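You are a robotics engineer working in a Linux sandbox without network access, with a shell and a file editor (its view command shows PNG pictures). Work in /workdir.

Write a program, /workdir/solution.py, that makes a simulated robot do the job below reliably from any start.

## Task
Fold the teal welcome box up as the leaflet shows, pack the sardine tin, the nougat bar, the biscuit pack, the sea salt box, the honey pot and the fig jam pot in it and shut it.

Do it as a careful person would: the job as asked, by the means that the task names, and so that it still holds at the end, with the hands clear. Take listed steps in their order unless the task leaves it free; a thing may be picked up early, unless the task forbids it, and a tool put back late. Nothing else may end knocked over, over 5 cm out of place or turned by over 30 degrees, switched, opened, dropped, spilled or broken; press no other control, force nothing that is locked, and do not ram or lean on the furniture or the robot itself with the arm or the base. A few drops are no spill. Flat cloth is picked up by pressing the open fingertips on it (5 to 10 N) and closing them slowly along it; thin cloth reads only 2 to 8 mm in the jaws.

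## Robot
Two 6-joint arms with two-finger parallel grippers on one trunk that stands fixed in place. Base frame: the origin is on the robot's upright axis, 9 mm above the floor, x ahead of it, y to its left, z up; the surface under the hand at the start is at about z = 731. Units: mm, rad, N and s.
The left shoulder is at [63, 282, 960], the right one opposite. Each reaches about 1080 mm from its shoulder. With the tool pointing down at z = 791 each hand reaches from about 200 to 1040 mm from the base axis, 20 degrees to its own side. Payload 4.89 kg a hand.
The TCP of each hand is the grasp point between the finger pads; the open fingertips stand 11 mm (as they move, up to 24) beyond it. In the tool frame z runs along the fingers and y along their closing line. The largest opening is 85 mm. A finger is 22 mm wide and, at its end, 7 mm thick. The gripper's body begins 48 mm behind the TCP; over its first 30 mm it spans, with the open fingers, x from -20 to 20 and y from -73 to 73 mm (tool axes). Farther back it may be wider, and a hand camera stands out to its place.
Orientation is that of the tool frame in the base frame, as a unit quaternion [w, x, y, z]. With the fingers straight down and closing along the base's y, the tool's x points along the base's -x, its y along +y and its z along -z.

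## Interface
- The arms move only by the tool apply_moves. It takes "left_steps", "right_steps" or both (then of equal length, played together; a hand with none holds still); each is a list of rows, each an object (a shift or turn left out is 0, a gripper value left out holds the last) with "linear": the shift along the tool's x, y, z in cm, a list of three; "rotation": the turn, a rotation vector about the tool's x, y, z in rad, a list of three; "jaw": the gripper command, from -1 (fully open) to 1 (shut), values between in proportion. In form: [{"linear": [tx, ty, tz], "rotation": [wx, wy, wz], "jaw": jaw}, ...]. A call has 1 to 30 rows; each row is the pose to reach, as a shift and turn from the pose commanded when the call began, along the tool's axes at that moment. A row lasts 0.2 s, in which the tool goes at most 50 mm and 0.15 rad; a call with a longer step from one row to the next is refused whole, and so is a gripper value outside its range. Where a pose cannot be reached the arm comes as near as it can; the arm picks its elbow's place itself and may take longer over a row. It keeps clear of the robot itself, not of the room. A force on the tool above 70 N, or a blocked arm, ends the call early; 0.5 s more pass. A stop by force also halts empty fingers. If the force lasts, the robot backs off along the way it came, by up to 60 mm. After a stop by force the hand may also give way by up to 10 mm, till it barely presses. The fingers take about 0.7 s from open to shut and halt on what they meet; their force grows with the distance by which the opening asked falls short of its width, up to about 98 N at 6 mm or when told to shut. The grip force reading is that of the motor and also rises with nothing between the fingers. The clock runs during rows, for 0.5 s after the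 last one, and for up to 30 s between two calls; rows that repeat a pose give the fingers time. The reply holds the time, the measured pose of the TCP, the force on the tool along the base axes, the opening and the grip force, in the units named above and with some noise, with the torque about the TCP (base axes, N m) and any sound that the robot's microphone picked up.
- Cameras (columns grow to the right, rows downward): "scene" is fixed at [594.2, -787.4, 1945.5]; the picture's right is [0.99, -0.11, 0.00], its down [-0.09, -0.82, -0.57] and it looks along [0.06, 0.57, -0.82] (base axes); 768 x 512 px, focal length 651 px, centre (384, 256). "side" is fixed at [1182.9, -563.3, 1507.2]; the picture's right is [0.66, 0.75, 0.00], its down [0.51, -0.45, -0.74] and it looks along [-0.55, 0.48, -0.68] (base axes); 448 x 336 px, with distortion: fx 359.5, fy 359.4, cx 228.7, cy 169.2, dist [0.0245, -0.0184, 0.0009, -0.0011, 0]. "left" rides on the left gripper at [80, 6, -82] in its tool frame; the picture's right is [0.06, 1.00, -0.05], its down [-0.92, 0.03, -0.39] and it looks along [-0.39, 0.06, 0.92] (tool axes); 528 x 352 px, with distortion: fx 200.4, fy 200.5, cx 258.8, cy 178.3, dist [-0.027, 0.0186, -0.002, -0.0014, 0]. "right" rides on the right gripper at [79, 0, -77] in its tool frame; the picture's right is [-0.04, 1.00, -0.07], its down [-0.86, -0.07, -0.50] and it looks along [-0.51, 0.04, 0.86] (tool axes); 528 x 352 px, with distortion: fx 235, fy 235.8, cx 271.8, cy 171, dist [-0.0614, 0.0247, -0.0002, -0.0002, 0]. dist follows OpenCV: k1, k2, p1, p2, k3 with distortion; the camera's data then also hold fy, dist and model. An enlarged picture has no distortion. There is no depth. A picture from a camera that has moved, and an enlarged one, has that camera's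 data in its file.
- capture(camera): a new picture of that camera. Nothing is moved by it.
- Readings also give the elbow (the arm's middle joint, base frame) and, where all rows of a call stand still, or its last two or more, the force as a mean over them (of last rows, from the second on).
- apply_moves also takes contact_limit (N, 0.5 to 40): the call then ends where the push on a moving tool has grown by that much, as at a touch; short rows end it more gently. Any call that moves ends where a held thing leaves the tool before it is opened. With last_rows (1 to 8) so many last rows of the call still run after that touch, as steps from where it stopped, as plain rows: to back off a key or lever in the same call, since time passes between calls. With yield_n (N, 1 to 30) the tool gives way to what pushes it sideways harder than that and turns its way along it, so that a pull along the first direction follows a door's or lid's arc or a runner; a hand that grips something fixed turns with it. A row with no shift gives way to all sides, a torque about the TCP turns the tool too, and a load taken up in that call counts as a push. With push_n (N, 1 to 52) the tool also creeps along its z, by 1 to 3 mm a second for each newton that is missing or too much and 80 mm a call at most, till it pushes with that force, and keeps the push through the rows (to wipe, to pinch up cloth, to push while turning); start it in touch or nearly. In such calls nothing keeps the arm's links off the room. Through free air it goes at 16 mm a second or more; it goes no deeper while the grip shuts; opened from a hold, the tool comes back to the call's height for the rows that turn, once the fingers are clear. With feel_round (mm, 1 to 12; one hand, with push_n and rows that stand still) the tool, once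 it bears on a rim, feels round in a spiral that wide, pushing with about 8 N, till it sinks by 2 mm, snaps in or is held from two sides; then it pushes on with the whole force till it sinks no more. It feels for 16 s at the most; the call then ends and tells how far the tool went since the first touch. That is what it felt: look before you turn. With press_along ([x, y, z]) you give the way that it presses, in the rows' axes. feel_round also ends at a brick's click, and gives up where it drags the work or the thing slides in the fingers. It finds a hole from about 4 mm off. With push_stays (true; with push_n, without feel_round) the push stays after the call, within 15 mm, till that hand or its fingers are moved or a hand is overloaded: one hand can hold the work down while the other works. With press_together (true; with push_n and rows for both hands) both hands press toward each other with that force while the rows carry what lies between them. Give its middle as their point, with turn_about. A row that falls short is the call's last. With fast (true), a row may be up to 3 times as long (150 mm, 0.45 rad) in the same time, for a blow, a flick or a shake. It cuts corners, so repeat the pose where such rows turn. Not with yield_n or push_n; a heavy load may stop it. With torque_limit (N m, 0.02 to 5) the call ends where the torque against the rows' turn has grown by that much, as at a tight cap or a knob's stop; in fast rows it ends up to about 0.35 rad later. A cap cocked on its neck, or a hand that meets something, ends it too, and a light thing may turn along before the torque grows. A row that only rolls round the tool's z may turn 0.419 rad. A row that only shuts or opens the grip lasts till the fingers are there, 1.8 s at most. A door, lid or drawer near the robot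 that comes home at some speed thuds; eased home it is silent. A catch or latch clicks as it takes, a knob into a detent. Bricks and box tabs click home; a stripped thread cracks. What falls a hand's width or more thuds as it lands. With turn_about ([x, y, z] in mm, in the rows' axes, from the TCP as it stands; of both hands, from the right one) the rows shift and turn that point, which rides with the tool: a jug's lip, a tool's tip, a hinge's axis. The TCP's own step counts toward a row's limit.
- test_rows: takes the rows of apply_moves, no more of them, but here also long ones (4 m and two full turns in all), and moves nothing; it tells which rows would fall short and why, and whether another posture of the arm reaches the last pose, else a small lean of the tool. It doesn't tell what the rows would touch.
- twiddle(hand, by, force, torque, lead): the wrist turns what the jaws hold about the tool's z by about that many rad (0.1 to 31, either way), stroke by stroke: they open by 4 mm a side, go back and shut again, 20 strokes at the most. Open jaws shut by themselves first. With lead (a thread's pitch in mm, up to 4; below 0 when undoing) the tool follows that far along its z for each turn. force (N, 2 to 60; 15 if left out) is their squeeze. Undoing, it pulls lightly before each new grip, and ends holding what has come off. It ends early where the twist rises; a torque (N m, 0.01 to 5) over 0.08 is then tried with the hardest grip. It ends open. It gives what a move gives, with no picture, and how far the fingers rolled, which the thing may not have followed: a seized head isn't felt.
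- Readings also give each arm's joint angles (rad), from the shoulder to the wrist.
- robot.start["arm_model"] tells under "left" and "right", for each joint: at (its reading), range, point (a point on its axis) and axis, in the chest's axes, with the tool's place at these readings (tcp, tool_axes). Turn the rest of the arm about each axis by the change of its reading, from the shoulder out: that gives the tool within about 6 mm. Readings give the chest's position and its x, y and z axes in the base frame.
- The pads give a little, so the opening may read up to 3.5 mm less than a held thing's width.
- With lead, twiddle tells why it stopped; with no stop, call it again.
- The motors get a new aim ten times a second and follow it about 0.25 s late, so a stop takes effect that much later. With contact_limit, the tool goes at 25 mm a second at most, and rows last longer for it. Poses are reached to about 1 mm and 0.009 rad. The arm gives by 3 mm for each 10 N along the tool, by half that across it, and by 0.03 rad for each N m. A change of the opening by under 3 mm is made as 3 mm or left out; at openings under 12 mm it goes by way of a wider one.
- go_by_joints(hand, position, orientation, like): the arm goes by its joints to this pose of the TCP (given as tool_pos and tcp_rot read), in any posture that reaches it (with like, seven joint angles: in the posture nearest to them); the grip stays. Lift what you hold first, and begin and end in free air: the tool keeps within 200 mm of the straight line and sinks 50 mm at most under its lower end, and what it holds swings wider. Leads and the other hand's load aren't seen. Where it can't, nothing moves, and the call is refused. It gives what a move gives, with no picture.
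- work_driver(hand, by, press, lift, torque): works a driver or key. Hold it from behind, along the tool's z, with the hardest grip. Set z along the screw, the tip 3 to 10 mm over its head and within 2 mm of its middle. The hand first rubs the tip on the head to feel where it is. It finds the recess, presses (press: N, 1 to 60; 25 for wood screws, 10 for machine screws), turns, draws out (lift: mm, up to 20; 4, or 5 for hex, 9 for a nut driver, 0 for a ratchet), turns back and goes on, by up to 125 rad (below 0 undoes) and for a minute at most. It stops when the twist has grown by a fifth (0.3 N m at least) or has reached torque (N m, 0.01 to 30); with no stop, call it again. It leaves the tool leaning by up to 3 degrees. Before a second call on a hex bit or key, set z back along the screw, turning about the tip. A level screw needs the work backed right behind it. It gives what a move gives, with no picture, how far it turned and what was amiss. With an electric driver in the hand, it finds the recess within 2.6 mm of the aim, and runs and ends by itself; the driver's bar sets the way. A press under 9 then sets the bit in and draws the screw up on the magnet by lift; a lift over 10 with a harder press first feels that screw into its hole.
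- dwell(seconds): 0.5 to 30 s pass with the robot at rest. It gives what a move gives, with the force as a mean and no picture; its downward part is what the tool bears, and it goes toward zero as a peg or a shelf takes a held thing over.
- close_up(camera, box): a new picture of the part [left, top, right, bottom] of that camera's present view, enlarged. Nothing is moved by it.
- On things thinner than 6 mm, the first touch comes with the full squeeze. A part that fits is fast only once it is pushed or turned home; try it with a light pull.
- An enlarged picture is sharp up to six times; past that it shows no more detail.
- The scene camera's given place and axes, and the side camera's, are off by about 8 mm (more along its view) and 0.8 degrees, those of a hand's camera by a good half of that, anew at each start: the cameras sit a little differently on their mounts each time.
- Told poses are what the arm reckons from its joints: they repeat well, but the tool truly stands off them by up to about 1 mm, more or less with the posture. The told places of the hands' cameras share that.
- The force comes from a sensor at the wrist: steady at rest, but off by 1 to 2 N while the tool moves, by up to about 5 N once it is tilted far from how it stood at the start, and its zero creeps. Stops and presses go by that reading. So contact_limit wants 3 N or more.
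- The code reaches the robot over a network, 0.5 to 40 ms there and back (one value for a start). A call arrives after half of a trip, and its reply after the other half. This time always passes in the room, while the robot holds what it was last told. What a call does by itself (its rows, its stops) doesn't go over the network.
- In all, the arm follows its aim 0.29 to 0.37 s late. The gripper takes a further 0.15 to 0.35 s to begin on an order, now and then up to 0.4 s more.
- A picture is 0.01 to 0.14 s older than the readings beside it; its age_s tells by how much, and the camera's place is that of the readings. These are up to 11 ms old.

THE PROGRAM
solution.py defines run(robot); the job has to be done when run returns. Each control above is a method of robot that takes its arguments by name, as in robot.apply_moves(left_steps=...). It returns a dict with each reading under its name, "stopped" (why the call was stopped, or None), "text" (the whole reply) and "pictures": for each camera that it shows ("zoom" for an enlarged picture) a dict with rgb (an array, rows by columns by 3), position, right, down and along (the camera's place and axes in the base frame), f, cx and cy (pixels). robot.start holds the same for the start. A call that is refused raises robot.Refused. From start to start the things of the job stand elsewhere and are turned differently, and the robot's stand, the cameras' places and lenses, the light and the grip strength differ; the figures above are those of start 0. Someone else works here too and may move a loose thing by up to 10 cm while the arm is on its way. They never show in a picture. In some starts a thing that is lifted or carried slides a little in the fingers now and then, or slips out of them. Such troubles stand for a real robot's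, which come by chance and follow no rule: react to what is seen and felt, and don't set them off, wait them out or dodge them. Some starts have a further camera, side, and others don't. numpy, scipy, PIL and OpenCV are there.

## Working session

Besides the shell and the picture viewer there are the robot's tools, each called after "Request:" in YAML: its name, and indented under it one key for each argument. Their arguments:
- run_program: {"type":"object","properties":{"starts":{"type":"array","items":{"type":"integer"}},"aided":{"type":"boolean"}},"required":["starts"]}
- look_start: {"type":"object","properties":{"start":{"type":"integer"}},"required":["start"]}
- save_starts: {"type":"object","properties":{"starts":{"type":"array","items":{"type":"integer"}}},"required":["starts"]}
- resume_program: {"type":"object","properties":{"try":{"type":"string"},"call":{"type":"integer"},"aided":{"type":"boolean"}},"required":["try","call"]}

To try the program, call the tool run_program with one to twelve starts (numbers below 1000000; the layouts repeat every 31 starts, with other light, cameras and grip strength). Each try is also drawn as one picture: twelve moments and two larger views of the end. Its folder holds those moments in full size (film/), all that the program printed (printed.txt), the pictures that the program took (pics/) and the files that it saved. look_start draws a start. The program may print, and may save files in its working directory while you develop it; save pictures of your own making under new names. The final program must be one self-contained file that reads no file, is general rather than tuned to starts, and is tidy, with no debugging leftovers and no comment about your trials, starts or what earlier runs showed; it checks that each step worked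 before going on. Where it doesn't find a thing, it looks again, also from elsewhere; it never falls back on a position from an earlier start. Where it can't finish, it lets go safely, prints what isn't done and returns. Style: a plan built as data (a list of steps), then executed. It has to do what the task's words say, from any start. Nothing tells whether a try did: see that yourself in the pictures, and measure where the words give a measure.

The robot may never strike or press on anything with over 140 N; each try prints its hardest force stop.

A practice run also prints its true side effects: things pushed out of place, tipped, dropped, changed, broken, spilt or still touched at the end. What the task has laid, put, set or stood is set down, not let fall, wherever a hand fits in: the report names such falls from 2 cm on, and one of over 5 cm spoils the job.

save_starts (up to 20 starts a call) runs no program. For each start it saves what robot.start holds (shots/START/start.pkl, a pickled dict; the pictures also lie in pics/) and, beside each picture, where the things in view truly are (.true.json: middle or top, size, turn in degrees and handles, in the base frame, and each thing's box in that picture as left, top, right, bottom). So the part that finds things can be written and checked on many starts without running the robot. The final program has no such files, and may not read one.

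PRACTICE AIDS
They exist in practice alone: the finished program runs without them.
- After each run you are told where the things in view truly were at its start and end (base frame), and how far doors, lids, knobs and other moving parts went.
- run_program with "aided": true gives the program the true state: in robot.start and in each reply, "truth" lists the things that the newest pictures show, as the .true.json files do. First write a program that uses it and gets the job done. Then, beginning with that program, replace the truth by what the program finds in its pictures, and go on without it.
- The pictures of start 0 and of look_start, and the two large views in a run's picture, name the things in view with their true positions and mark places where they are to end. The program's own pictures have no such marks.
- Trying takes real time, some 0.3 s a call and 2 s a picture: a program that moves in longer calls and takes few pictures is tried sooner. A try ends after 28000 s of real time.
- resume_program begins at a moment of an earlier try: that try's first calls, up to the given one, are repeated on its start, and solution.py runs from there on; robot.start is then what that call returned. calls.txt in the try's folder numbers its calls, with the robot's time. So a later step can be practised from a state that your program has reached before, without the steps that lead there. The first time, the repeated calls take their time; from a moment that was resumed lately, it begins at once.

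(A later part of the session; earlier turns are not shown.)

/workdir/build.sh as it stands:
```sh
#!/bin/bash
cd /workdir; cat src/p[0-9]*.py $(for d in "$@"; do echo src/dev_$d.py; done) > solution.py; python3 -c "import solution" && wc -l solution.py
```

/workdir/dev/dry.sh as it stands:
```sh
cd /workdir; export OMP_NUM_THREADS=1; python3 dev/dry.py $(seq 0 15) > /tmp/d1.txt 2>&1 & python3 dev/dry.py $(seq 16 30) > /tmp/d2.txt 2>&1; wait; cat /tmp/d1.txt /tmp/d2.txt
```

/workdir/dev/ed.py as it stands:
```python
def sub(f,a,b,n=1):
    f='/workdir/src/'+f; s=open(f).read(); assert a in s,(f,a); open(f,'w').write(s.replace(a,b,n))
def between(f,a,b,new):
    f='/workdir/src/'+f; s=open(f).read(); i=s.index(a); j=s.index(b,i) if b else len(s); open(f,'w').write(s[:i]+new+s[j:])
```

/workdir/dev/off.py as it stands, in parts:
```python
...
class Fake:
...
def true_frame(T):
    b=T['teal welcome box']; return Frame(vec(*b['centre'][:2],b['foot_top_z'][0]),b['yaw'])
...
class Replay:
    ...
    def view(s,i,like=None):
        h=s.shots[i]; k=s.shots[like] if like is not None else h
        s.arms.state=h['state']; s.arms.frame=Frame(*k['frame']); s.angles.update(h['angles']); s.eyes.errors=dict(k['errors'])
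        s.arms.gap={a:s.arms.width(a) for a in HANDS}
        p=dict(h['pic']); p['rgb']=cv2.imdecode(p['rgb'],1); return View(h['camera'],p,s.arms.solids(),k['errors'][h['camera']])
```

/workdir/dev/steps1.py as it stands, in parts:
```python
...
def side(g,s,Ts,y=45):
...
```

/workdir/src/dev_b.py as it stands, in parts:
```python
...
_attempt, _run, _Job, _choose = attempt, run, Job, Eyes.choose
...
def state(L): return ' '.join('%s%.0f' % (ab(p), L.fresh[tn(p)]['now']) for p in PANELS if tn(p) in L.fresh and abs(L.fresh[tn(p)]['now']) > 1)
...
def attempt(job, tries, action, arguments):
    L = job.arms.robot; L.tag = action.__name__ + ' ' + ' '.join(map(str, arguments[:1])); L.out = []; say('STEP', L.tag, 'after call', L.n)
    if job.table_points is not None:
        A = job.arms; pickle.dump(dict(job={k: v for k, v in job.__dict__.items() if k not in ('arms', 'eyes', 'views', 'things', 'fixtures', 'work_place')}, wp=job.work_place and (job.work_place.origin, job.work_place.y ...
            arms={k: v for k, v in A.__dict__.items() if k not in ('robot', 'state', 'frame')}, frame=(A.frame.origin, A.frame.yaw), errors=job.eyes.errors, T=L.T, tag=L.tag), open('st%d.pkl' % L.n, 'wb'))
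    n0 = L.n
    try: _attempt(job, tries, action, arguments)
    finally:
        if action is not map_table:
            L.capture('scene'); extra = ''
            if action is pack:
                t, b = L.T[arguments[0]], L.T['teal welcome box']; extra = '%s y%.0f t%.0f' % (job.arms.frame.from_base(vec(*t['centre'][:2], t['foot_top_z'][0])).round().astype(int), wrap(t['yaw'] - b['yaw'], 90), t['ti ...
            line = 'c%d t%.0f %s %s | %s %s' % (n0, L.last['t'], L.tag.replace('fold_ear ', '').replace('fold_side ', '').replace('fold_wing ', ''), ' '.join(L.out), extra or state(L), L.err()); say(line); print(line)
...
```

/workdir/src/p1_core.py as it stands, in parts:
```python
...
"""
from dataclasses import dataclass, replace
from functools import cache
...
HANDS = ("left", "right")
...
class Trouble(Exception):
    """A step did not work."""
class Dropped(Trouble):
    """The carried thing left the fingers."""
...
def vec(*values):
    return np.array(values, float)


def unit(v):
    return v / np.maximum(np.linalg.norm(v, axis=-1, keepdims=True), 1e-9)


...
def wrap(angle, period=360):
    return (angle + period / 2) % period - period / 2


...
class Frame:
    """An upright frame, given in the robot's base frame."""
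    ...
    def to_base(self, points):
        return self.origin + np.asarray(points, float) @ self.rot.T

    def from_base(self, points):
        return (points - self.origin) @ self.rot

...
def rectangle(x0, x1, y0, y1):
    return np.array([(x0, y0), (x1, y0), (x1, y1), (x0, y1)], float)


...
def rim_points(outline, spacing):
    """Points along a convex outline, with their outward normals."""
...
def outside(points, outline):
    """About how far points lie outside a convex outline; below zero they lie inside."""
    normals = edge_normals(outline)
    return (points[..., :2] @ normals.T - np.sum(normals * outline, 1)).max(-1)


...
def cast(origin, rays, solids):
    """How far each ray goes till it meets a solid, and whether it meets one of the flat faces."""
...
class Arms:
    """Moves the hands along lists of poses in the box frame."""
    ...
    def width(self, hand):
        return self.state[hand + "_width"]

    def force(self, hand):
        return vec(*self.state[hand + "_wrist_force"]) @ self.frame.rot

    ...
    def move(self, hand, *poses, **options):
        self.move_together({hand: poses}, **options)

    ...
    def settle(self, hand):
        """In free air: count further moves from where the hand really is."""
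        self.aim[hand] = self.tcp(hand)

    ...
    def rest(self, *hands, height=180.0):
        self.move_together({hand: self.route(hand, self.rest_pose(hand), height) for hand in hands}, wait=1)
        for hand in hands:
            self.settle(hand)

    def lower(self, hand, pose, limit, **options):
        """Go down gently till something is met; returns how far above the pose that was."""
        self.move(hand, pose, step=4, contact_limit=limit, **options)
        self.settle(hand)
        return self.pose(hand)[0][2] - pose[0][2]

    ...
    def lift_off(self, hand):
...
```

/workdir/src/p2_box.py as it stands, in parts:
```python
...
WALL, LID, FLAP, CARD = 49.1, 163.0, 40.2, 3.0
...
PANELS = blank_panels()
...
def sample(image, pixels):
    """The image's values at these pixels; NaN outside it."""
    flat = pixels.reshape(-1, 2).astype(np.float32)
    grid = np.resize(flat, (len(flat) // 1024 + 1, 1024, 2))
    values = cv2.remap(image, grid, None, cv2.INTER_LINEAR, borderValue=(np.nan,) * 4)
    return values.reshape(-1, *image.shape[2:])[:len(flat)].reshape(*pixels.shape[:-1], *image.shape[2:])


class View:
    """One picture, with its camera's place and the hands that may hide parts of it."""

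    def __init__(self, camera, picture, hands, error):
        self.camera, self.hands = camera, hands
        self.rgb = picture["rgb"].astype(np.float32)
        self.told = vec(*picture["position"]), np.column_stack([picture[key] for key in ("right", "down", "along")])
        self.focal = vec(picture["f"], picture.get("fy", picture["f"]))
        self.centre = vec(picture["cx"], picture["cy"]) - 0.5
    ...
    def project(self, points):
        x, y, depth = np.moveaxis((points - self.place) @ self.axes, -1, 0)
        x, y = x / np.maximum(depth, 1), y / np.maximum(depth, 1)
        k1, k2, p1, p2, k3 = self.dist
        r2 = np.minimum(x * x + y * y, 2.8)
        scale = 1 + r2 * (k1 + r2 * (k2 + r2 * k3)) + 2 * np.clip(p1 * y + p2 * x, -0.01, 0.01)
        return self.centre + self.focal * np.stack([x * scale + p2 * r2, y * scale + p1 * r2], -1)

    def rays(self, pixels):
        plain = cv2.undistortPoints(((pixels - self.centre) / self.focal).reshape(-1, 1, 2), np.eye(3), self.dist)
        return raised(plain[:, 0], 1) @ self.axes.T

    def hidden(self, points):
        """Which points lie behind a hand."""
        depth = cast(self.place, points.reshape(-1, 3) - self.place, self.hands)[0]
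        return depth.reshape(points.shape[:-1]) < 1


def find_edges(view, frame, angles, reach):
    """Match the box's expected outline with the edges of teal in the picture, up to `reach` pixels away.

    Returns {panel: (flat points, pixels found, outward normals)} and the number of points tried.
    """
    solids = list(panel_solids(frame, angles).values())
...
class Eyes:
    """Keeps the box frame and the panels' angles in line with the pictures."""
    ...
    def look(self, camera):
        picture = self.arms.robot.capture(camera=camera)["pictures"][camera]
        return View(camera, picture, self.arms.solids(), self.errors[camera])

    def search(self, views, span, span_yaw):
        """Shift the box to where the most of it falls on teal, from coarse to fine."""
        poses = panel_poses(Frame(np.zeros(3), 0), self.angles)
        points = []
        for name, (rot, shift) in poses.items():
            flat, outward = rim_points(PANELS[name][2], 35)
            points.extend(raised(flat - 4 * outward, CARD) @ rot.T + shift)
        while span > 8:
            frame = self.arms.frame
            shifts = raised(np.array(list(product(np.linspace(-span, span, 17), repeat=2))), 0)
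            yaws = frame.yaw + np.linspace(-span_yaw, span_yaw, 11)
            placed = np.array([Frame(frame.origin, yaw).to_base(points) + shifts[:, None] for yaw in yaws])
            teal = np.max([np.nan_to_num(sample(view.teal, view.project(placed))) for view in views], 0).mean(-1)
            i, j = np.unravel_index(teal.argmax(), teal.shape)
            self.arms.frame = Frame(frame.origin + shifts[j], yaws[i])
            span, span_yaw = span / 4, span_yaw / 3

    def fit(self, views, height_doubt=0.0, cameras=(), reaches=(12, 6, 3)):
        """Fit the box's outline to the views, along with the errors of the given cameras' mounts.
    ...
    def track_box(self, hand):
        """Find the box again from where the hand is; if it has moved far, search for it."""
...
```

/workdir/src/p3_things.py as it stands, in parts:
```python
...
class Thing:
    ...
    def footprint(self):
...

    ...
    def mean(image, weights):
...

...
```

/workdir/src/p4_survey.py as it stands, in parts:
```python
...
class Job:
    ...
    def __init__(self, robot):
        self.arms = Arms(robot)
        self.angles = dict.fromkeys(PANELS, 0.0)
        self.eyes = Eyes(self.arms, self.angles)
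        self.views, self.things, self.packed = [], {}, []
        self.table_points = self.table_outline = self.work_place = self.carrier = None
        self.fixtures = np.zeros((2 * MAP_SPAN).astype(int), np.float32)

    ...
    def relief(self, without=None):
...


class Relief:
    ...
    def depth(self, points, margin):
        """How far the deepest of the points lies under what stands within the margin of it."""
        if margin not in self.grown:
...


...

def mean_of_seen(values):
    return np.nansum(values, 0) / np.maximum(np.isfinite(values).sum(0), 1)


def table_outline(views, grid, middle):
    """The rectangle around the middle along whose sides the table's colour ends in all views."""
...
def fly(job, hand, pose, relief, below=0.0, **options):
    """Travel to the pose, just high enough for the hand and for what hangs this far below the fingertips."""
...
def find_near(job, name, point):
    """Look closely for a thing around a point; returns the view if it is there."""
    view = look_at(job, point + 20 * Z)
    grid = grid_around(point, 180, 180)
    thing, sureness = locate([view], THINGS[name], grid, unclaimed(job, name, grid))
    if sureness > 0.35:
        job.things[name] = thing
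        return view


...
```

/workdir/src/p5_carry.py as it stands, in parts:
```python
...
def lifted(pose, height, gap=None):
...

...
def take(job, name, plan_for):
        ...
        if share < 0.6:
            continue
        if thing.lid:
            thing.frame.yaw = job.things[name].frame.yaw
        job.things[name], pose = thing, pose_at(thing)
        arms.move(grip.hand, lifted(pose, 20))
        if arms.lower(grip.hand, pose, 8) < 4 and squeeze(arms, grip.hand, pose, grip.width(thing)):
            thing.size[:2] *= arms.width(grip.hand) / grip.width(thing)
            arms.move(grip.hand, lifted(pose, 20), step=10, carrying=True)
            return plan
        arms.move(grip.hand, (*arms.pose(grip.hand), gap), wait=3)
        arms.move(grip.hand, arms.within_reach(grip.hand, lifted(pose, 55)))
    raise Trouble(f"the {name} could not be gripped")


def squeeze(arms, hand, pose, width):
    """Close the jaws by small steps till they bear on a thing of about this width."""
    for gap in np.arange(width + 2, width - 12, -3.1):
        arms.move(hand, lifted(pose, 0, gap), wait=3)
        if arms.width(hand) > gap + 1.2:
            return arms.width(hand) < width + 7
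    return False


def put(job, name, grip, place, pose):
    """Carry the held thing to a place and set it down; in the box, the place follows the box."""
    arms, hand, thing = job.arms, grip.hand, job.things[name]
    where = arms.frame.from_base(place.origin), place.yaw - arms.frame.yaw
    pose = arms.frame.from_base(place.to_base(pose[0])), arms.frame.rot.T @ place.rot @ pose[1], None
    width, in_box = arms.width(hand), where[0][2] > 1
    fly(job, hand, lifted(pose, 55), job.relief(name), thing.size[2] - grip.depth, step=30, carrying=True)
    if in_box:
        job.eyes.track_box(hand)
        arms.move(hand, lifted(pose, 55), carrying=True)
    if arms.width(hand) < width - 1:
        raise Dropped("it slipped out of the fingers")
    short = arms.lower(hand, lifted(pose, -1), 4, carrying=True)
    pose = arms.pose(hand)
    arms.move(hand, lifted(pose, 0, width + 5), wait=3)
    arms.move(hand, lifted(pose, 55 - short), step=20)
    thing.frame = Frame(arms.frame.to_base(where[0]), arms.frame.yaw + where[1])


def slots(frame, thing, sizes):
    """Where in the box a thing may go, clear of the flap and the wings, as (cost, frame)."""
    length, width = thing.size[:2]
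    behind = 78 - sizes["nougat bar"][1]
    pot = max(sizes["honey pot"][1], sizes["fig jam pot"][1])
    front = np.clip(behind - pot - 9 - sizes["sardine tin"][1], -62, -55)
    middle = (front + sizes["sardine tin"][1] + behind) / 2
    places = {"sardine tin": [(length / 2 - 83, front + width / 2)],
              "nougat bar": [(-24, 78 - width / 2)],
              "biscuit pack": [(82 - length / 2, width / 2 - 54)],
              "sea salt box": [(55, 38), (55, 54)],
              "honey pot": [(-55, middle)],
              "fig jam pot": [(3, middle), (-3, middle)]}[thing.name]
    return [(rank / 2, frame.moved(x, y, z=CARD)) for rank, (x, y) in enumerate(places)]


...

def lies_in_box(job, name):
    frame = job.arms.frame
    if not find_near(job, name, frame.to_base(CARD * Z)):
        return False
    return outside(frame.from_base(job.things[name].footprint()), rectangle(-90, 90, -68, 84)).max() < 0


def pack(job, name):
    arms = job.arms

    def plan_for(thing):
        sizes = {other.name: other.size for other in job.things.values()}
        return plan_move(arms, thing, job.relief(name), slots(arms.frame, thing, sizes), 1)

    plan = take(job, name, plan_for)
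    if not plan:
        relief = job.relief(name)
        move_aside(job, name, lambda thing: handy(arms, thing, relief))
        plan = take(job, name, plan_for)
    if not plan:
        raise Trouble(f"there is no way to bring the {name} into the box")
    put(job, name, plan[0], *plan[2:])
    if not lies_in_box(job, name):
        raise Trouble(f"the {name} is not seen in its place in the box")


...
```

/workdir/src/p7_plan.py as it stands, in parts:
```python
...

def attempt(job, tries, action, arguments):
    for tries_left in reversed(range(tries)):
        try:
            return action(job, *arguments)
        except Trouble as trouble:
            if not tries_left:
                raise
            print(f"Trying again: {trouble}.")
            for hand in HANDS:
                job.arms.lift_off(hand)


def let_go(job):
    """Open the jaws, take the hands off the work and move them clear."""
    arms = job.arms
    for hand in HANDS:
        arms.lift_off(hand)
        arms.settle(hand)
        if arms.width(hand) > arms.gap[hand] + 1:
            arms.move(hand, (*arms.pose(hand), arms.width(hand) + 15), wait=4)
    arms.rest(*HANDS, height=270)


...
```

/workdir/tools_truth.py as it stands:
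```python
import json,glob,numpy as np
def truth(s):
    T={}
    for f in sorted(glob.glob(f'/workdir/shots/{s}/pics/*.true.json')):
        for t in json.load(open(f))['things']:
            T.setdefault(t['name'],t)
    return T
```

```bash
cd /workdir && cat > /tmp/e1.py <<'EOF'
exec(open('/workdir/dev/ed.py').read())
F='p2_box.py'
sub(F,'''class View:''','''def mean_of_seen(values):
    return np.nansum(values, 0) / np.maximum(np.isfinite(values).sum(0), 1)


class View:''')
sub('p4_survey.py','''def mean_of_seen(values):
    return np.nansum(values, 0) / np.maximum(np.isfinite(values).sum(0), 1)


''','')
sub(F,'''        return depth.reshape(points.shape[:-1]) < 1
''','''        return depth.reshape(points.shape[:-1]) < 1

    def without_hands(self, image):
        """The image with NaN where a hand is in the way."""
        pixels = np.stack(np.meshgrid(*(np.arange(4, size, 8) for size in image.shape[::-1])), -1)
        covered = np.isfinite(cast(self.place, self.rays(pixels), self.hands)[0]).reshape(pixels.shape[:2])
        return np.where(cv2.resize(covered.astype(np.uint8), image.shape[::-1]), np.nan, image)
''')
sub(F,'''        points = []
        for name, (rot, shift) in poses.items():
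            flat, outward = rim_points(PANELS[name][2], 35)''','''        teals, points = [view.without_hands(view.teal) for view in views], []
        for name, (rot, shift) in poses.items():
            flat, outward = rim_points(PANELS[name][2], 35)''')
sub(F,'''np.max([np.nan_to_num(sample(view.teal, view.project(placed))) for view in views], 0).mean(-1)
            i, j = np.unravel_index(teal.argmax(), teal.shape)''','''mean_of_seen([sample(teal, view.project(placed)) for view, teal in zip(views, teals)]).mean(-1)
            i, j = np.unravel_index(score.argmax(), score.shape)''')
sub(F,'            teal = mean_of_seen','            score = mean_of_seen')

F='p4_survey.py'
sub(F,'''    if sureness > 0.35:
        job.things[name] = thing
        return view''','''    if sureness > 0.35 or sureness > 0.12 and np.linalg.norm(thing.frame.origin - point) < 10:
        job.things[name] = thing
        return view''')
sub(F,'self.views, self.things, self.packed = [], {}, []','self.views, self.things = [], {}')

F='p1_core.py'
sub(F,'''    def force(self, hand):''','''    def grip(self, hand):
        return self.state[hand + "_grasp_force"]

    def force(self, hand):''')

F='p5_carry.py'
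sub(F,'''            arms.move(grip.hand, lifted(pose, 20), step=10, carrying=True)
''','''            job.carrier = grip.hand
            arms.move(grip.hand, lifted(pose, 20), step=10, carrying=True)
''')
between(F,'def squeeze','def slots','''def squeeze(arms, hand, pose, width):
    """Close the jaws in fine steps till they bear lightly on a thing of about this width."""
    gap = width + 5
    while gap > width - 8:
        # The jaws make no move under 3 mm, so each step sets out from a wider opening.
        arms.move(hand, *[lifted(pose, 0, gap + 5)] * 2, lifted(pose, 0, gap), wait=2)
        if arms.grip(hand) > 7:
            return True
        gap -= 0.7 if arms.grip(hand) > 2 else 1.3
    return False


def release(job, lift):
    arms, hand, job.carrier = job.arms, job.carrier, None
    pose = arms.pose(hand)
    arms.move(hand, lifted(pose, 0, arms.width(hand) + 5), wait=3)
    arms.move(hand, lifted(pose, lift), step=20)


def put(job, name, grip, place, pose):
    """Carry the held thing to a place and set it down; in the box, the place follows the box."""
    arms, hand, thing = job.arms, grip.hand, job.things[name]
    foot, yaw = arms.frame.from_base(place.origin), place.yaw - arms.frame.yaw
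    tip, rot = arms.frame.from_base(place.to_base(pose[0])), arms.frame.rot.T @ place.rot @ pose[1]
    fly(job, hand, (tip + 55 * Z, rot, None), job.relief(name), thing.size[2] - grip.depth, step=30, carrying=True)
    if foot[2] > 1:
        job.eyes.track_box(hand)
    # A thing that has slid along the fingers meets a neighbour on its way down: try a little to either side.
    for nudge in (0, 5, -5, 10, -10):
        pose = tip + nudge * unit(rot[:, 0] * (1, 1, 0)), rot, None
        arms.move(hand, lifted(pose, 55), step=20, carrying=True)
        if arms.grip(hand) < 2:
            raise Dropped("it slipped out of the fingers")
        short = arms.lower(hand, lifted(pose, -1), 4, carrying=True)
        if short < 12:
            break
    release(job, 55 - short)
    thing.frame = Frame(arms.frame.to_base(foot + (short >= 12) * short * Z), arms.frame.yaw + yaw)
    if short >= 12:
        raise Trouble(f"the {name} rests on something else")


''')
between(F,'def lies_in_box','def pack','''def lies_in_box(job, name):
    """Whether the thing is seen on the box's floor, clear of where the flap and the wings go."""
    frame = job.arms.frame
    seen = any(find_near(job, name, point) for point in (job.things[name].frame.origin, frame.to_base(CARD * Z)))
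    return seen and outside(frame.from_base(job.things[name].footprint()), rectangle(-90, 90, -68, 84)).max() < 0


''')

F='p7_plan.py'
between(F,'def attempt','def run','''def hands_off(job):
    """Stop pressing on the box and set down what is being carried."""
    arms = job.arms
    for hand in HANDS:
        arms.lift_off(hand)
    if job.carrier and arms.grip(job.carrier) > 2:
        tip, rot = arms.pose(job.carrier)
        arms.lower(job.carrier, (vec(*tip[:2], 5), rot, None), 4)
        release(job, 40)
    job.carrier = None


def attempt(job, tries, action, arguments):
    for tries_left in reversed(range(tries)):
        try:
            return action(job, *arguments)
        except Trouble as trouble:
            if not tries_left:
                raise
            print(f"Trying again: {trouble}.")
            hands_off(job)


def open_jaws(job):
    arms = job.arms
    for hand in HANDS:
        if arms.width(hand) > arms.gap[hand] + 1:
            arms.settle(hand)
            arms.move(hand, (*arms.pose(hand), arms.width(hand) + 15), wait=4)


def withdraw(job):
    job.arms.rest(*HANDS, height=270)


''')
sub(F,'''    let_go(job)
''','''    for action in (hands_off, open_jaws, withdraw):
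        with suppress(Trouble, robot.Refused):
            attempt(job, 2, action, ())
''')
sub('p1_core.py','from dataclasses import','from contextlib import suppress\nfrom dataclasses import')
sub('dev_b.py','''    L = job.arms.robot; L.tag = action''','''    if action in (hands_off, open_jaws, withdraw): return _attempt(job, tries, action, arguments)
    L = job.arms.robot; L.tag = action''')
EOF
python3 /tmp/e1.py; cat dev/t9.py | cut -c1-250; cat dev/dry.py | cut -c1-250; ls dev
```

```text
import sys; sys.path.insert(0,'/workdir/dev')
from off import *
def draw(v,R):
    im=v.rgb.copy()
    for n,(r,s) in panel_poses(R.arms.frame,R.angles).items():
        for p in v.project(raised(rim_points(PANELS[n][2],5)[0],1.5)@r.T+s):
            if abs(p).max()<2000: cv2.circle(im,tuple(np.rint(p).astype(int)),0,(255,255,0))
    return im
if __name__=='__main__':
    R=Replay(sys.argv[1]); I=[int(a) for a in sys.argv[2].split(',')]
    V=[R.view(i,I[0]) for i in I]; R.angles.update(R.shots[I[0]]['angles']); R.angles.update(eval(sys.argv[3]) if len(sys.argv)>3 else {}); F=true_frame(R.shots[I[-1]]['T'])
    e=lambda:(F.from_base(R.arms.frame.origin)[:2],round(wrap(R.arms.frame.yaw-F.yaw),1))
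    f0,a0=R.arms.frame,dict(R.angles); print([v.camera for v in V],R.eyes.fit(V[:1])*100,e()); ims=[draw(V[0],R)]; R.arms.frame=f0; R.angles.update(a0)
    if len(V)>1:
        R.eyes.search(V,120,30); print(e()); print(R.eyes.fit(V,reaches=(16,10,6,3))*100,e()); ims=[cv2.resize(draw(v,R),(528,352)) for v in V]
    save(ims,3)
exec(open('/workdir/dev/off.py').read())
from scipy.spatial import cKDTree
C=pickle.load(open('/workdir/dev/cal.pkl','rb'))
class Mock:
    Refused=KeyError
    def __init__(s,n): s.start=Fake(n).start; s.st=dict(s.start); s.t=0; s.notes={}; s.tag=''
    def capture(s,camera): return s.start
    def note(s,k,v):
        k=s.tag+':'+k; s.notes[k]=max(s.notes.get(k,(-1e9,'')),(v,''.join(str(j.arms.frame.from_base(s.cur[h][0]+22*s.cur[h][1][:,2]).round().astype(int).tolist()).replace(' ','') for h in HANDS if k.split(':')[1][0] in ('h',h[0]))))
    def apply_moves(s,left_steps=None,right_steps=None,**o):
        A=j.arms; st=dict(s.st); S={'left':left_steps,'right':right_steps}; n=len(left_steps or right_steps); assert 1<=n<=30; s.t+=0.2*n+0.5
        base={h:A.tcp(h) for h in HANDS}; s.cur=cur=dict(base)
        for i in range(n):
            for h in HANDS:
                if S[h]:
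                    r=S[h][i]; p=base[h][0]+base[h][1]@vec(*r['linear'])*10; R=base[h][1]@Rotation.from_rotvec(r['rotation']).as_matrix()
                    assert np.linalg.norm(p-cur[h][0])<50.01 and Rotation.from_matrix(cur[h][1].T@R).magnitude()<.1501
                    cur[h]=p,R
                    if 'jaw' in r: st[h+'_width']=(1-r['jaw'])*42.5
                    _,sr,roll=A.posture(h,p,R)
                    if sr>ARM_SPAN+4: s.note(h[0]+'far',sr-ARM_SPAN)
                    if abs(roll)>170: s.note(h[0]+'roll',abs(roll))
            P={h:hand_points(round(st[h+'_width']))[::3]@cur[h][1].T+cur[h][0]+tip_length(st[h+'_width'])*cur[h][1][:,2] for h in HANDS}
            if np.linalg.norm(cur['left'][0]-cur['right'][0])<300:
                d=cKDTree(P['left']).query(P['right'],distance_upper_bound=21)[0].min()
                if d<12: s.note('hands',-d)
            if s.rel:
                for h in HANDS:
                    Q=P[h][P[h][:,2]>A.frame.origin[2]+4]
                    if S[h] and s.rel.depth(Q,0)>0: s.note(h[0]+'hit',s.rel.depth(Q,0))
        for h in HANDS:
            x,y,z,w=Rotation.from_matrix(cur[h][1]).as_quat(); st[h+'_tool_pos']=cur[h][0]; st[h+'_tcp_rot']=[w,x,y,z]
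        if s.tag.startswith(('take_lid','fold_flap')): st['right_width']=max(st['right_width'],3)
        st['stopped']=None; st['text']='heard: click, click' if s.tag.startswith('roll') else ''; s.st=st; return st
def touch(self,hand,place,rot): self.travel(hand,against(vec(*place,3),Z,rot)); return self.force(hand)-50*Z
Arms.touch=touch
Eyes.track_box=lambda *a,**k:None
Eyes.look=lambda s,c,look=Eyes.look:look(s,c) if not j.views else j.views[0]
def choose(s,view,panel,ranges): s.angles.update({k:{'lid':91 if 'shut' in R.tag else 8,'back wall':25,'front wall':43,'flap':90 if 'shut' in R.tag else 58}.get(k,88) for k in ranges})
Eyes.choose=choose
def squeeze(arms,hand,pose,width): arms.move(hand,lifted(pose,0,width)); return True
_fit,_fn=fit_thing,find_near
for n in map(int,sys.argv[1:]):
    R=Mock(n); R.rel=None; j=Job(R); j.eyes.errors=C[n][2]; j.arms.frame=Frame(*C[n][:2]); j.views=[j.eyes.look(c) for c in j.eyes.errors]; T=truth(n%31)
    def find_near(job,name,p,*a): job.things[name]=replace(THINGS[name],frame=Frame(vec(*T[name]['centre'][:2],j.arms.frame.origin[2]),T[name]['yaw'])); return True
    fit_thing=_fit; import os
    if not os.path.exists(f'/tmp/map{n}.pkl'): map_table(j); pickle.dump((j.things,j.fixtures,j.table_outline,j.table_points),open(f'/tmp/map{n}.pkl','wb'))
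    j.things,j.fixtures,j.table_outline,j.table_points=pickle.load(open(f'/tmp/map{n}.pkl','rb')); j.arms.rest(*HANDS); j.look=lambda c:j.views[0]
    def find_near(job,name,p,*a): return look_at(job,p+20*Z)
    fit_thing=lambda v,t:(replace(t,size=t.size.copy()),1)
    exec(open('/workdir/dev/dry_extra.py').read())
    try:
        for _,_,action,*a in PLAN[2:]:
            R.tag=action.__name__+''.join(' '+str(x) for x in a[:1])
            R.rel=Relief(j.fixtures,j.arms.frame,None,[t for t in j.things.values() if action.__name__ not in ('pack','make_room','shut_lid')]); action(j,*a)
        let_go(j)
    except Trouble as e: print('FAIL',R.tag,e)
    print(n,'t%d'%R.t,'; '.join('%s%.0f%s'%(k,*v) for k,v in R.notes.items()),flush=True)
avg.py
cal.pkl
cam.py
dry.py
dry.sh
dry_extra.py
e1.py
e10.py
e2.py
e3.py
e4.py
e5.py
e6.py
e7.py
e8.py
e9.py
ed.py
lib0.py
off.py
show.py
steps0.py
steps1.py
steps2.py
steps3.py
steps4.py
steps5.py
steps6.py
t1.py
t2.py
t3.py
t4.py
t5.py
t6.py
t7.py
t8.py
t9.py
top.py
wp.py
```

```bash
cd /workdir && cat > dev/t10.py <<'EOF'
exec(open('/workdir/dev/off.py').read())
bad=0
for n in range(0,40):
    A=Arms(Fake(n)); E=Eyes(A,dict.fromkeys(PANELS,0.0)); V=[E.look(c) for c in E.errors]; F=true_frame(truth(n))
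    E.search(V,320,60); e0=F.from_base(A.frame.origin)[:2],wrap(A.frame.yaw-F.yaw); s=E.fit(V,10,tuple(E.errors),(16,10,6,3)); e=F.from_base(A.frame.origin)
    if np.hypot(*e0[0])>22 or s.min()<.75 or np.hypot(*e[:2])>8: print(n,e0,s*100,e)
EOF
sed -i "s/let_go(j)/withdraw(j)/; s/st\['stopped'\]=None;/st['left_grasp_force']=st['right_grasp_force']=9; st['stopped']=None;/" dev/dry.py
(OMP_NUM_THREADS=1 python3 dev/t10.py; nproc; time bash dev/dry.sh) 2>&1 | cut -c1-330
```

```text
1 (array([-14.9, -20.5]), np.float64(-1.3333333333333428)) [99. 99. 99.] [-2.4 -0.8 -1.6]
20 (array([ -5.8, -29.5]), np.float64(-0.6666666666666288)) [ 98.  100.   99.6] [-6.1 -6.3 -0. ]
21 (array([26.2, -0.4]), np.float64(6.0)) [98.8 99.  79.4] [-3.3 -0.2 -2.3]
30 (array([27.5,  7.4]), np.float64(1.0)) [99.  94.3 99.2] [-2.3 -1.5 -3.1]
38 (array([ 3.6, 19.2]), np.float64(0.0)) [100.  100.   98.4] [-5.4  6.3 -0.8]
2
0 t492 fold_wing far wing:hands-3[-132,146,197][0,113,199]; fold_wing near wing:hands-2[132,146,204][0,113,199]
1 t519 fold_wing far wing:hands-1[-131,146,184][1,113,199]; fold_wing near wing:hands-1[133,146,177][1,113,199]
2 t509 fold_wing far wing:hands-1[-131,146,184][1,113,199]; fold_wing near wing:hands-1[133,146,177][1,113,199]
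3 t479 fold_wing far wing:hands-3[-132,146,197][0,113,199]; fold_wing near wing:hands-2[132,146,204][0,113,199]
4 t486 fold_wing far wing:hands-3[-132,146,197][0,113,199]; fold_wing near wing:hands-2[132,146,204][0,113,199]
5 t493 fold_wing far wing:hands-2[-131,146,197][1,113,199]; fold_wing near wing:hands-1[133,146,178][1,113,199]
6 t479 fold_wing far wing:hands-3[-132,146,197][0,113,199]; fold_wing near wing:hands-2[132,146,204][0,113,199]
7 t505 fold_wing far wing:hands-3[-132,146,197][0,113,199]; fold_wing near wing:hands-2[132,146,204][0,113,199]
8 t485 fold_wing far wing:hands-3[-132,146,197][0,113,199]; fold_wing near wing:hands-2[132,146,204][0,113,199]
9 t501 fold_wing far wing:hands-3[-132,146,211][0,113,199]; fold_wing near wing:hands-1[132,146,197][0,113,199]
10 t508 fold_wing far wing:hands-3[-132,146,197][0,113,199]; fold_wing near wing:hands-2[132,146,204][0,113,199]
11 t488 fold_wing far wing:hands-3[-132,146,197][0,113,199]; fold_wing near wing:hands-2[132,146,204][0,113,199]
12 t486 fold_wing far wing:hands-1[-132,131,176][1,113,199]; fold_wing near wing:hands-1[133,146,197][1,113,199]
13 t503 fold_wing far wing:hands-3[-132,146,197][0,113,199]; fold_wing near wing:hands-2[132,146,204][0,113,199]
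14 t486 fold_wing far wing:hands-3[-132,146,197][0,113,199]; fold_wing near wing:hands-2[132,146,204][0,113,199]
15 t506 fold_wing far wing:hands-3[-132,146,197][0,113,199]; fold_wing near wing:hands-2[132,146,204][0,113,199]
16 t524 fold_wing far wing:hands-1[-132,131,176][1,113,199]; fold_wing near wing:hands-1[133,146,197][1,113,199]
17 t487 fold_wing far wing:hands-3[-132,146,197][0,113,199]; fold_wing near wing:hands-2[132,146,204][0,113,199]
18 t485 fold_wing far wing:hands-3[-132,146,197][0,113,199]; fold_wing near wing:hands-2[132,146,204][0,113,199]
FAIL push_back the lid has come open
19 t515 fold_wing far wing:hands-1[-131,146,184][1,113,199]; fold_wing near wing:hands-1[133,146,177][1,113,199]; push_back:lhit29[64,0,6]
20 t506 fold_wing far wing:hands-3[-132,146,197][0,113,199]; fold_wing near wing:hands-2[132,146,204][0,113,199]
21 t489 fold_wing far wing:hands-1[-132,131,176][1,113,199]; fold_wing near wing:hands-1[133,146,197][1,113,199]
22 t529 fold_wing far wing:hands-1[-131,146,184][1,113,199]; fold_wing near wing:hands-1[133,146,177][1,113,199]
23 t506 fold_wing far wing:hands-3[-132,146,197][0,113,199]; fold_wing near wing:hands-2[132,146,204][0,113,199]
FAIL push_back the lid has come open
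24 t525 fold_wing far wing:hands-3[-132,146,197][0,113,199]; fold_wing near wing:hands-2[132,146,204][0,113,199]; push_back:lhit22[82,0,6]
25 t488 fold_wing far wing:hands-3[-132,146,197][0,113,199]; fold_wing near wing:hands-2[132,146,204][0,113,199]
26 t489 fold_wing far wing:hands-3[-132,146,197][0,113,199]; fold_wing near wing:hands-2[132,146,204][0,113,199]
27 t518 fold_wing far wing:hands-1[-131,146,184][1,113,199]; fold_wing near wing:hands-1[133,146,177][1,113,199]
28 t504 fold_wing far wing:hands-3[-132,146,197][0,113,199]; fold_wing near wing:hands-2[132,146,204][0,113,199]
29 t518 fold_wing far wing:hands-1[-131,146,184][1,113,199]; fold_wing near wing:hands-1[133,146,177][1,113,199]
30 t493 fold_wing far wing:hands-1[-132,131,176][1,113,199]; fold_wing near wing:hands-1[133,146,197][1,113,199]

real	5m7.011s
user	10m2.204s
sys	0m2.288s
```

```bash
cd /workdir && ./build.sh log b
```

```text
1944 solution.py
```

Request:
run_program:
  starts: [19,0,29,1,5,22,24,16]
  aided: true

```text
start 19: the program ran to its end; ended at 508 s after 240 calls; force stops 0; side effects: none; picture: runs/056_start19/film.png
truly, at the start (base frame, mm): teal welcome box middle [816.0, -23.0, 741.0], turned 178.0 degrees; sardine tin middle [754.0, -429.0, 750.0], turned 56.0 degrees; teal welcome box inside top [816.0, -25.0, 743.0], turned 178.0 degrees; nougat bar middle [852.0, 351.0, 751.0], turned -97.0 degrees; biscuit pack middle [971.0, -387.0, 754.0], turned -66.0 degrees; sea salt box middle [784.0, 457.0, 758.0], turned -87.0 degrees; honey pot middle [1078.0, -278.0, 758.0], turned 135.0 degrees; fig jam pot middle [912.0, 477.0, 758.0], turned -153.0 degrees; teal welcome box right lid wing middle [697.0, -240.0, 741.0], turned to 0.0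 degrees (shut 90.0, open 0.0); teal welcome box right back ear middle [691.0, -130.0, 741.0], turned to 0.0 degrees (shut 90.0, open 0.0); teal welcome box lid flap middle [804.0, -342.0, 741.0], turned to 0.0 degrees (shut 90.0, open 0.0); teal welcome box lid middle [808.0, -241.0, 741.0], turned to 0.0 degrees (shut 90.0, open 0.0); teal welcome box back wall middle [812.0, -135.0, 741.0], turned to -0.0 degrees (shut 90.0, open 0.0); teal welcome box right side middle [695.0, -19.0, 741.0], turned to 0.0 degrees (shut 90.0, open 0.0); teal welcome box right front ear middle [699.0, 93.0, 741.0], turned to -0.0 degrees (shut 90.0, open 0.0); teal welcome box left lid wing middle [919.0, -248.0, 741.0], turned to 0.0 degrees (shut 90.0, open 0.0)
truly, at the end (base frame, mm): teal welcome box middle [784.0, -32.0, 741.0], turned 153.0 degrees; sardine tin middle [754.0, -429.0, 750.0], turned 56.0 degrees; teal welcome box inside top [783.0, -33.0, 743.0], turned 153.0 degrees; nougat bar middle [852.0, 351.0, 751.0], turned -97.0 degrees; biscuit pack middle [971.0, -387.0, 754.0], turned -66.0 degrees; sea salt box middle [784.0, 457.0, 758.0], turned -87.0 degrees; honey pot middle [1078.0, -278.0, 758.0], turned 135.0 degrees; fig jam pot middle [912.0, 477.0, 758.0], turned -153.0 degrees; teal welcome box lid flap middle [663.0, -271.0, 884.0], turned to 1.1 degrees (shut 90.0, open 0.0); teal welcome box lid middle [698.0, -202.0, 819.0], turned to 9.2 degrees (shut 90.0, open 0.0); teal welcome box right lid wing middle [622.0, -153.0, 835.0], turned to 96.3 degrees (shut 90.0, open 0.0); teal welcome box left lid wing middle [783.0, -235.0, 835.0], turned to 93.4 degrees (shut 90.0, open 0.0)
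truly, parts that move: teal welcome box right lid wing turns from 90 (shut) to 0 (open) degrees: 0 at the start, 0 to 139.6 on the way, 96.3 at the end; teal welcome box right back ear turns from 90 (shut) to 0 (open) degrees: 0 at the start, -60.5 to 115.2 on the way, 87.4 at the end; teal welcome box lid flap turns from 90 (shut) to 0 (open) degrees: 0 at the start, -1.2 to 2.3 on the way, 1.1 at the end; teal welcome box lid turns from 90 (shut) to 0 (open) degrees: 0 at the start, -1.2 to 31.5 on the way, 9.2 at the end; teal welcome box back wall turns from 90 (shut) to 0 (open) degrees: -0 at the start, -0.1 to 69.2 on the way, 64.2 at the end; teal welcome box right side turns from 90 (shut) to 0 (open) degrees: 0 at the start, 0 to 156.2 on the way, 88.7 at the end; teal welcome box right front ear turns from 90 (shut) to 0 (open) degrees: -0 at the start, -60.6 to 111.2 on the way, 89.7 at the end; teal welcome box left lid wing turns from 90 (shut) to 0 (open) degrees: 0 at the start, 0 to 110.3 on the way, 93.4 at the end
c0 t44 find_blank   |  e-0,1,-0
c21 t44 make_room   |  e-0,1,-0
c22 t103 near side NS=89/87 | NS87 NFE-32 NBE-32 e1,-1,-0
c48 t124 draw_closer   | NS87 NFE-32 e0,-2,0
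c58 t165 far side FS=88/86 | FS86 FFE-24 FBE-24 NS87 NFE-32 e-1,2,0
c84 t193 far front ear FFE=84/84 | FS78 FFE84 FBE-24 NS87 e1,-1,0
c99 t207 near front ear NFE=84/84 | FS78 FBE-24 NS76 NFE84 NBE-32 e1,-1,0
c105 t237 raise_front  FW=43/43 WT=46/30 | FW43 WT30 IW10 FS86 FBE-24 NS87 NBE-32 e1,-1,0
c116 t271 roll_front   | FW90 WT80 IW98 FS89 FFE90 NS89 NFE90 e1,-0,0
c137 t300 far back ear FBE=89/86 | FW90 WT80 IW98 FS89 FFE90 FBE86 NS89 NFE90 e-2,2,0
c152 t314 near back ear NBE=86/84 | FW90 WT80 IW98 FS89 FFE90 NS89 NFE90 NBE84 e-2,2,0
c158 t337 raise_back  BW=31/? lid=-3/? | FW90 WT80 IW98 flap1 FS89 FFE90 NS89 NFE90 e-2,2,0
c166 t365 take_lid   | FW90 WT80 IW98 lid19 flap1 FFE90 NS89 NFE90 e1,-3,0
c180 t411 far wing farW=82/85 farW=86/89 farW=90/94 | BW66 lid24 FS89 FBE88 farW94 NBE88 e3,-3,0
Trying again: the near wing does not stay in.
c200 t501 near wing nearW=68/85 nearW=68/90 nearW=68/93 nearW=68/93 nearW=68/94 nearW=68/96 | WT80 BW68 lid22 farW93 NS89 NBE88 nearW96 e1,-7,0
Stopped: the near wing does not stay in. Not done: fold the near wing in; fold the flap; pack the sardine tin; pack the nougat bar; pack the biscuit pack; pack the sea salt box; pack the honey pot; pack the fig jam pot; shut the lid; leave the box clear of the table's edge.

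start 0: the program ran to its end; ended at 872 s after 475 calls; force stops 1, the hardest at 78 N; side effects: none; picture: runs/056_start0/film.png
truly, at the start (base frame, mm): teal welcome box middle [733.0, 115.0, 733.0], turned -147.0 degrees; sardine tin middle [670.0, 377.0, 743.0], turned -80.0 degrees; teal welcome box inside top [734.0, 113.0, 734.0], turned -147.0 degrees; nougat bar middle [782.0, -407.0, 742.0], turned 5.0 degrees; biscuit pack middle [744.0, -329.0, 745.0], turned 122.0 degrees; sea salt box middle [598.0, 366.0, 748.0], turned -25.0 degrees; honey pot middle [649.0, 533.0, 749.0], turned 168.0 degrees; fig jam pot middle [857.0, -305.0, 749.0], turned -38.0 degrees; teal welcome box inner wall middle [642.0, 254.0, 733.0], turned to -0.0 degrees (shut 90.0, open 0.0); teal welcome box wall top middle [657.0, 231.0, 733.0], turned to -0.0 degrees (shut 90.0, open 0.0); teal welcome box front wall middle [672.0, 208.0, 733.0], turned to -0.0 degrees (shut 90.0, open 0.0); teal welcome box left front ear middle [773.0, 275.0, 733.0], turned to -0.0 degrees (shut 90.0, open 0.0); teal welcome box right front ear middle [570.0, 142.0, 733.0], turned to -0.0 degrees (shut 90.0, open 0.0); teal welcome box right lid wing middle [762.0, -130.0, 733.0], turned to 0.0 degrees (shut 90.0, open 0.0); teal welcome box left side middle [835.0, 181.0, 733.0], turned to 0.0 degrees (shut 90.0, open 0.0); teal welcome box right back ear middle [693.0, -44.0, 733.0], turned to 0.0 degrees (shut 90.0, open 0.0)
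truly, at the end (base frame, mm): teal welcome box middle [755.0, 433.0, 733.0], turned -174.0 degrees; sardine tin middle [786.0, 465.0, 746.0], turned -172.0 degrees; teal welcome box inside top [755.0, 431.0, 734.0], turned -174.0 degrees; nougat bar middle [784.0, 378.0, 745.0], turned 7.0 degrees; biscuit pack middle [702.0, 454.0, 748.0], turned -173.0 degrees; sea salt box middle [703.0, 390.0, 751.0], turned 6.0 degrees; honey pot middle [808.0, 416.0, 752.0], turned 85.0 degrees; fig jam pot middle [747.0, 110.0, 749.0], turned -106.0 degrees; teal welcome box right side middle [659.0, 422.0, 757.0], turned to 89.6 degrees (shut 90.0, open 0.0); teal welcome box right back ear middle [695.0, 340.0, 757.0], turned to 84.9 degrees (shut 90.0, open 0.0); teal welcome box right front ear middle [680.0, 508.0, 757.0], turned to 89.6 degrees (shut 90.0, open 0.0); teal welcome box wall top middle [747.0, 516.0, 782.0], turned to 80.8 degrees (shut 90.0, open 0.0); teal welcome box inner wall middle [747.0, 512.0, 759.0], turned to 98.2 degrees (shut 90.0, open 0.0); teal welcome box front wall middle [746.0, 519.0, 757.0], turned to 89.5 degrees (shut 90.0, open 0.0); teal welcome box right lid wing middle [685.0, 208.0, 767.0], turned to 85.9 degrees (shut 90.0, open 0.0); teal welcome box back wall middle [767.0, 322.0, 733.0], turned to 0.8 degrees (shut 90.0, open 0.0)
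truly, parts that move: teal welcome box inner wall turns from 90 (shut) to 0 (open) degrees: -0 at the start, -0 to 117.6 on the way, 98.2 at the end; teal welcome box wall top turns from 90 (shut) to 0 (open) degrees: -0 at the start, -0 to 98.6 on the way, 80.8 at the end; teal welcome box front wall turns from 90 (shut) to 0 (open) degrees: -0 at the start, -0 to 90.6 on the way, 89.5 at the end; teal welcome box left front ear turns from 90 (shut) to 0 (open) degrees: -0 at the start, -56.3 to 112 on the way, 89.6 at the end; teal welcome box right front ear turns from 90 (shut) to 0 (open) degrees: -0 at the start, -56.5 to 111.6 on the way, 89.6 at the end; teal welcome box right lid wing turns from 90 (shut) to 0 (open) degrees: 0 at the start, 0 to 101.8 on the way, 85.9 at the end; teal welcome box left side turns from 90 (shut) to 0 (open) degrees: 0 at the start, 0 to 154.9 on the way, 90.3 at the end; teal welcome box right back ear turns from 90 (shut) to 0 (open) degrees: 0 at the start, -56.4 to 116.1 on the way, 84.9 at the end
c0 t44 find_blank   |  e-0,-1,0
c21 t44 make_room   |  e-0,-1,0
c22 t91 near side NS=88/87 | NS87 NFE-31 NBE-31 e1,-2,0
c47 t111 draw_closer   | NS87 NFE-31 e-0,-2,0
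c57 t150 far side FS=88/87 | FS87 FFE-32 FBE-32 NS87 NBE-31 e1,-2,-1
c81 t163 far front ear FFE=84/84 | FS81 FFE84 FBE-32 NS87 NBE-31 e1,-2,-1
c87 t176 near front ear NFE=88/85 | FS81 FBE-32 NS80 NFE85 NBE-31 e1,-2,-1
c93 t206 raise_front  FW=43/42 WT=46/34 | FW42 WT34 IW6 FS87 FBE-32 NS87 NBE-31 e0,-1,-1
Trying again: stopped in row 3 (right hand): the force on the tool passed its limit at 78 N (the readings are from after the stop); the commanded pose is now the measured one.
c104 t288 roll_front   | FW90 WT81 IW98 FS91 FFE90 NS90 NFE90 e1,-3,0
c157 t319 far back ear FBE=88/86 | FW90 WT81 IW98 FS91 FFE90 FBE86 NS90 NFE90 e1,-0,0
c173 t332 near back ear NBE=88/85 | FW90 WT81 IW98 FS91 FFE90 NS90 NFE90 NBE85 e1,-0,0
c179 t354 raise_back  BW=13/? lid=21/? | FW90 WT81 IW98 flap1 FS91 FFE90 NS90 NFE90 e1,-0,0
c187 t380 take_lid   | FW90 WT81 IW98 lid25 FFE90 NS90 NFE90 e-1,-4,0
c201 t399 far wing farW=88/86 | BW63 lid27 FS90 FBE88 farW86 NBE88 e-2,-5,0
c209 t418 near wing nearW=88/86 | WT81 BW64 lid26 farW86 NS90 NBE88 nearW86 e-0,-5,0
c217 t451 fold_flap  BW=19/? lid=5/? flap=58/57 | FW90 WT81 IW98 flap57 FS90 FFE90 NS90 NFE90 e-0,-2,-0
Trying again: the sardine tin is not seen in its place in the box.
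c236 t521 pack sardine tin  | [-40 -30   3] y0 t0 e-0,-2,-0
c276 t571 pack nougat bar  | [-25  62   3] y-1 t0 e-0,-0,-0
c303 t620 pack biscuit pack  | [ 46 -30   3] y0 t0 e-0,-1,-0
c328 t661 pack sea salt box  | [55 39  3] y0 t0 e-0,-1,-0
c352 t703 pack honey pot  | [-55  23   3] y-13 t0 e-0,-2,-0
Trying again: the box is not seen clearly.
Trying again: the box is not seen clearly.
Trying again: the box is not seen clearly.
c375 t861 pack fig jam pot  | [ 4 27 59] y-21 t1 e43,276,16
Stopped: the box is not seen clearly. Not done: pack the fig jam pot; shut the lid; leave the box clear of the table's edge.

start 29: the program ran to its end; ended at 432 s after 237 calls; force stops 1, the hardest at 99 N; side effects: none; picture: runs/056_start29/film.png
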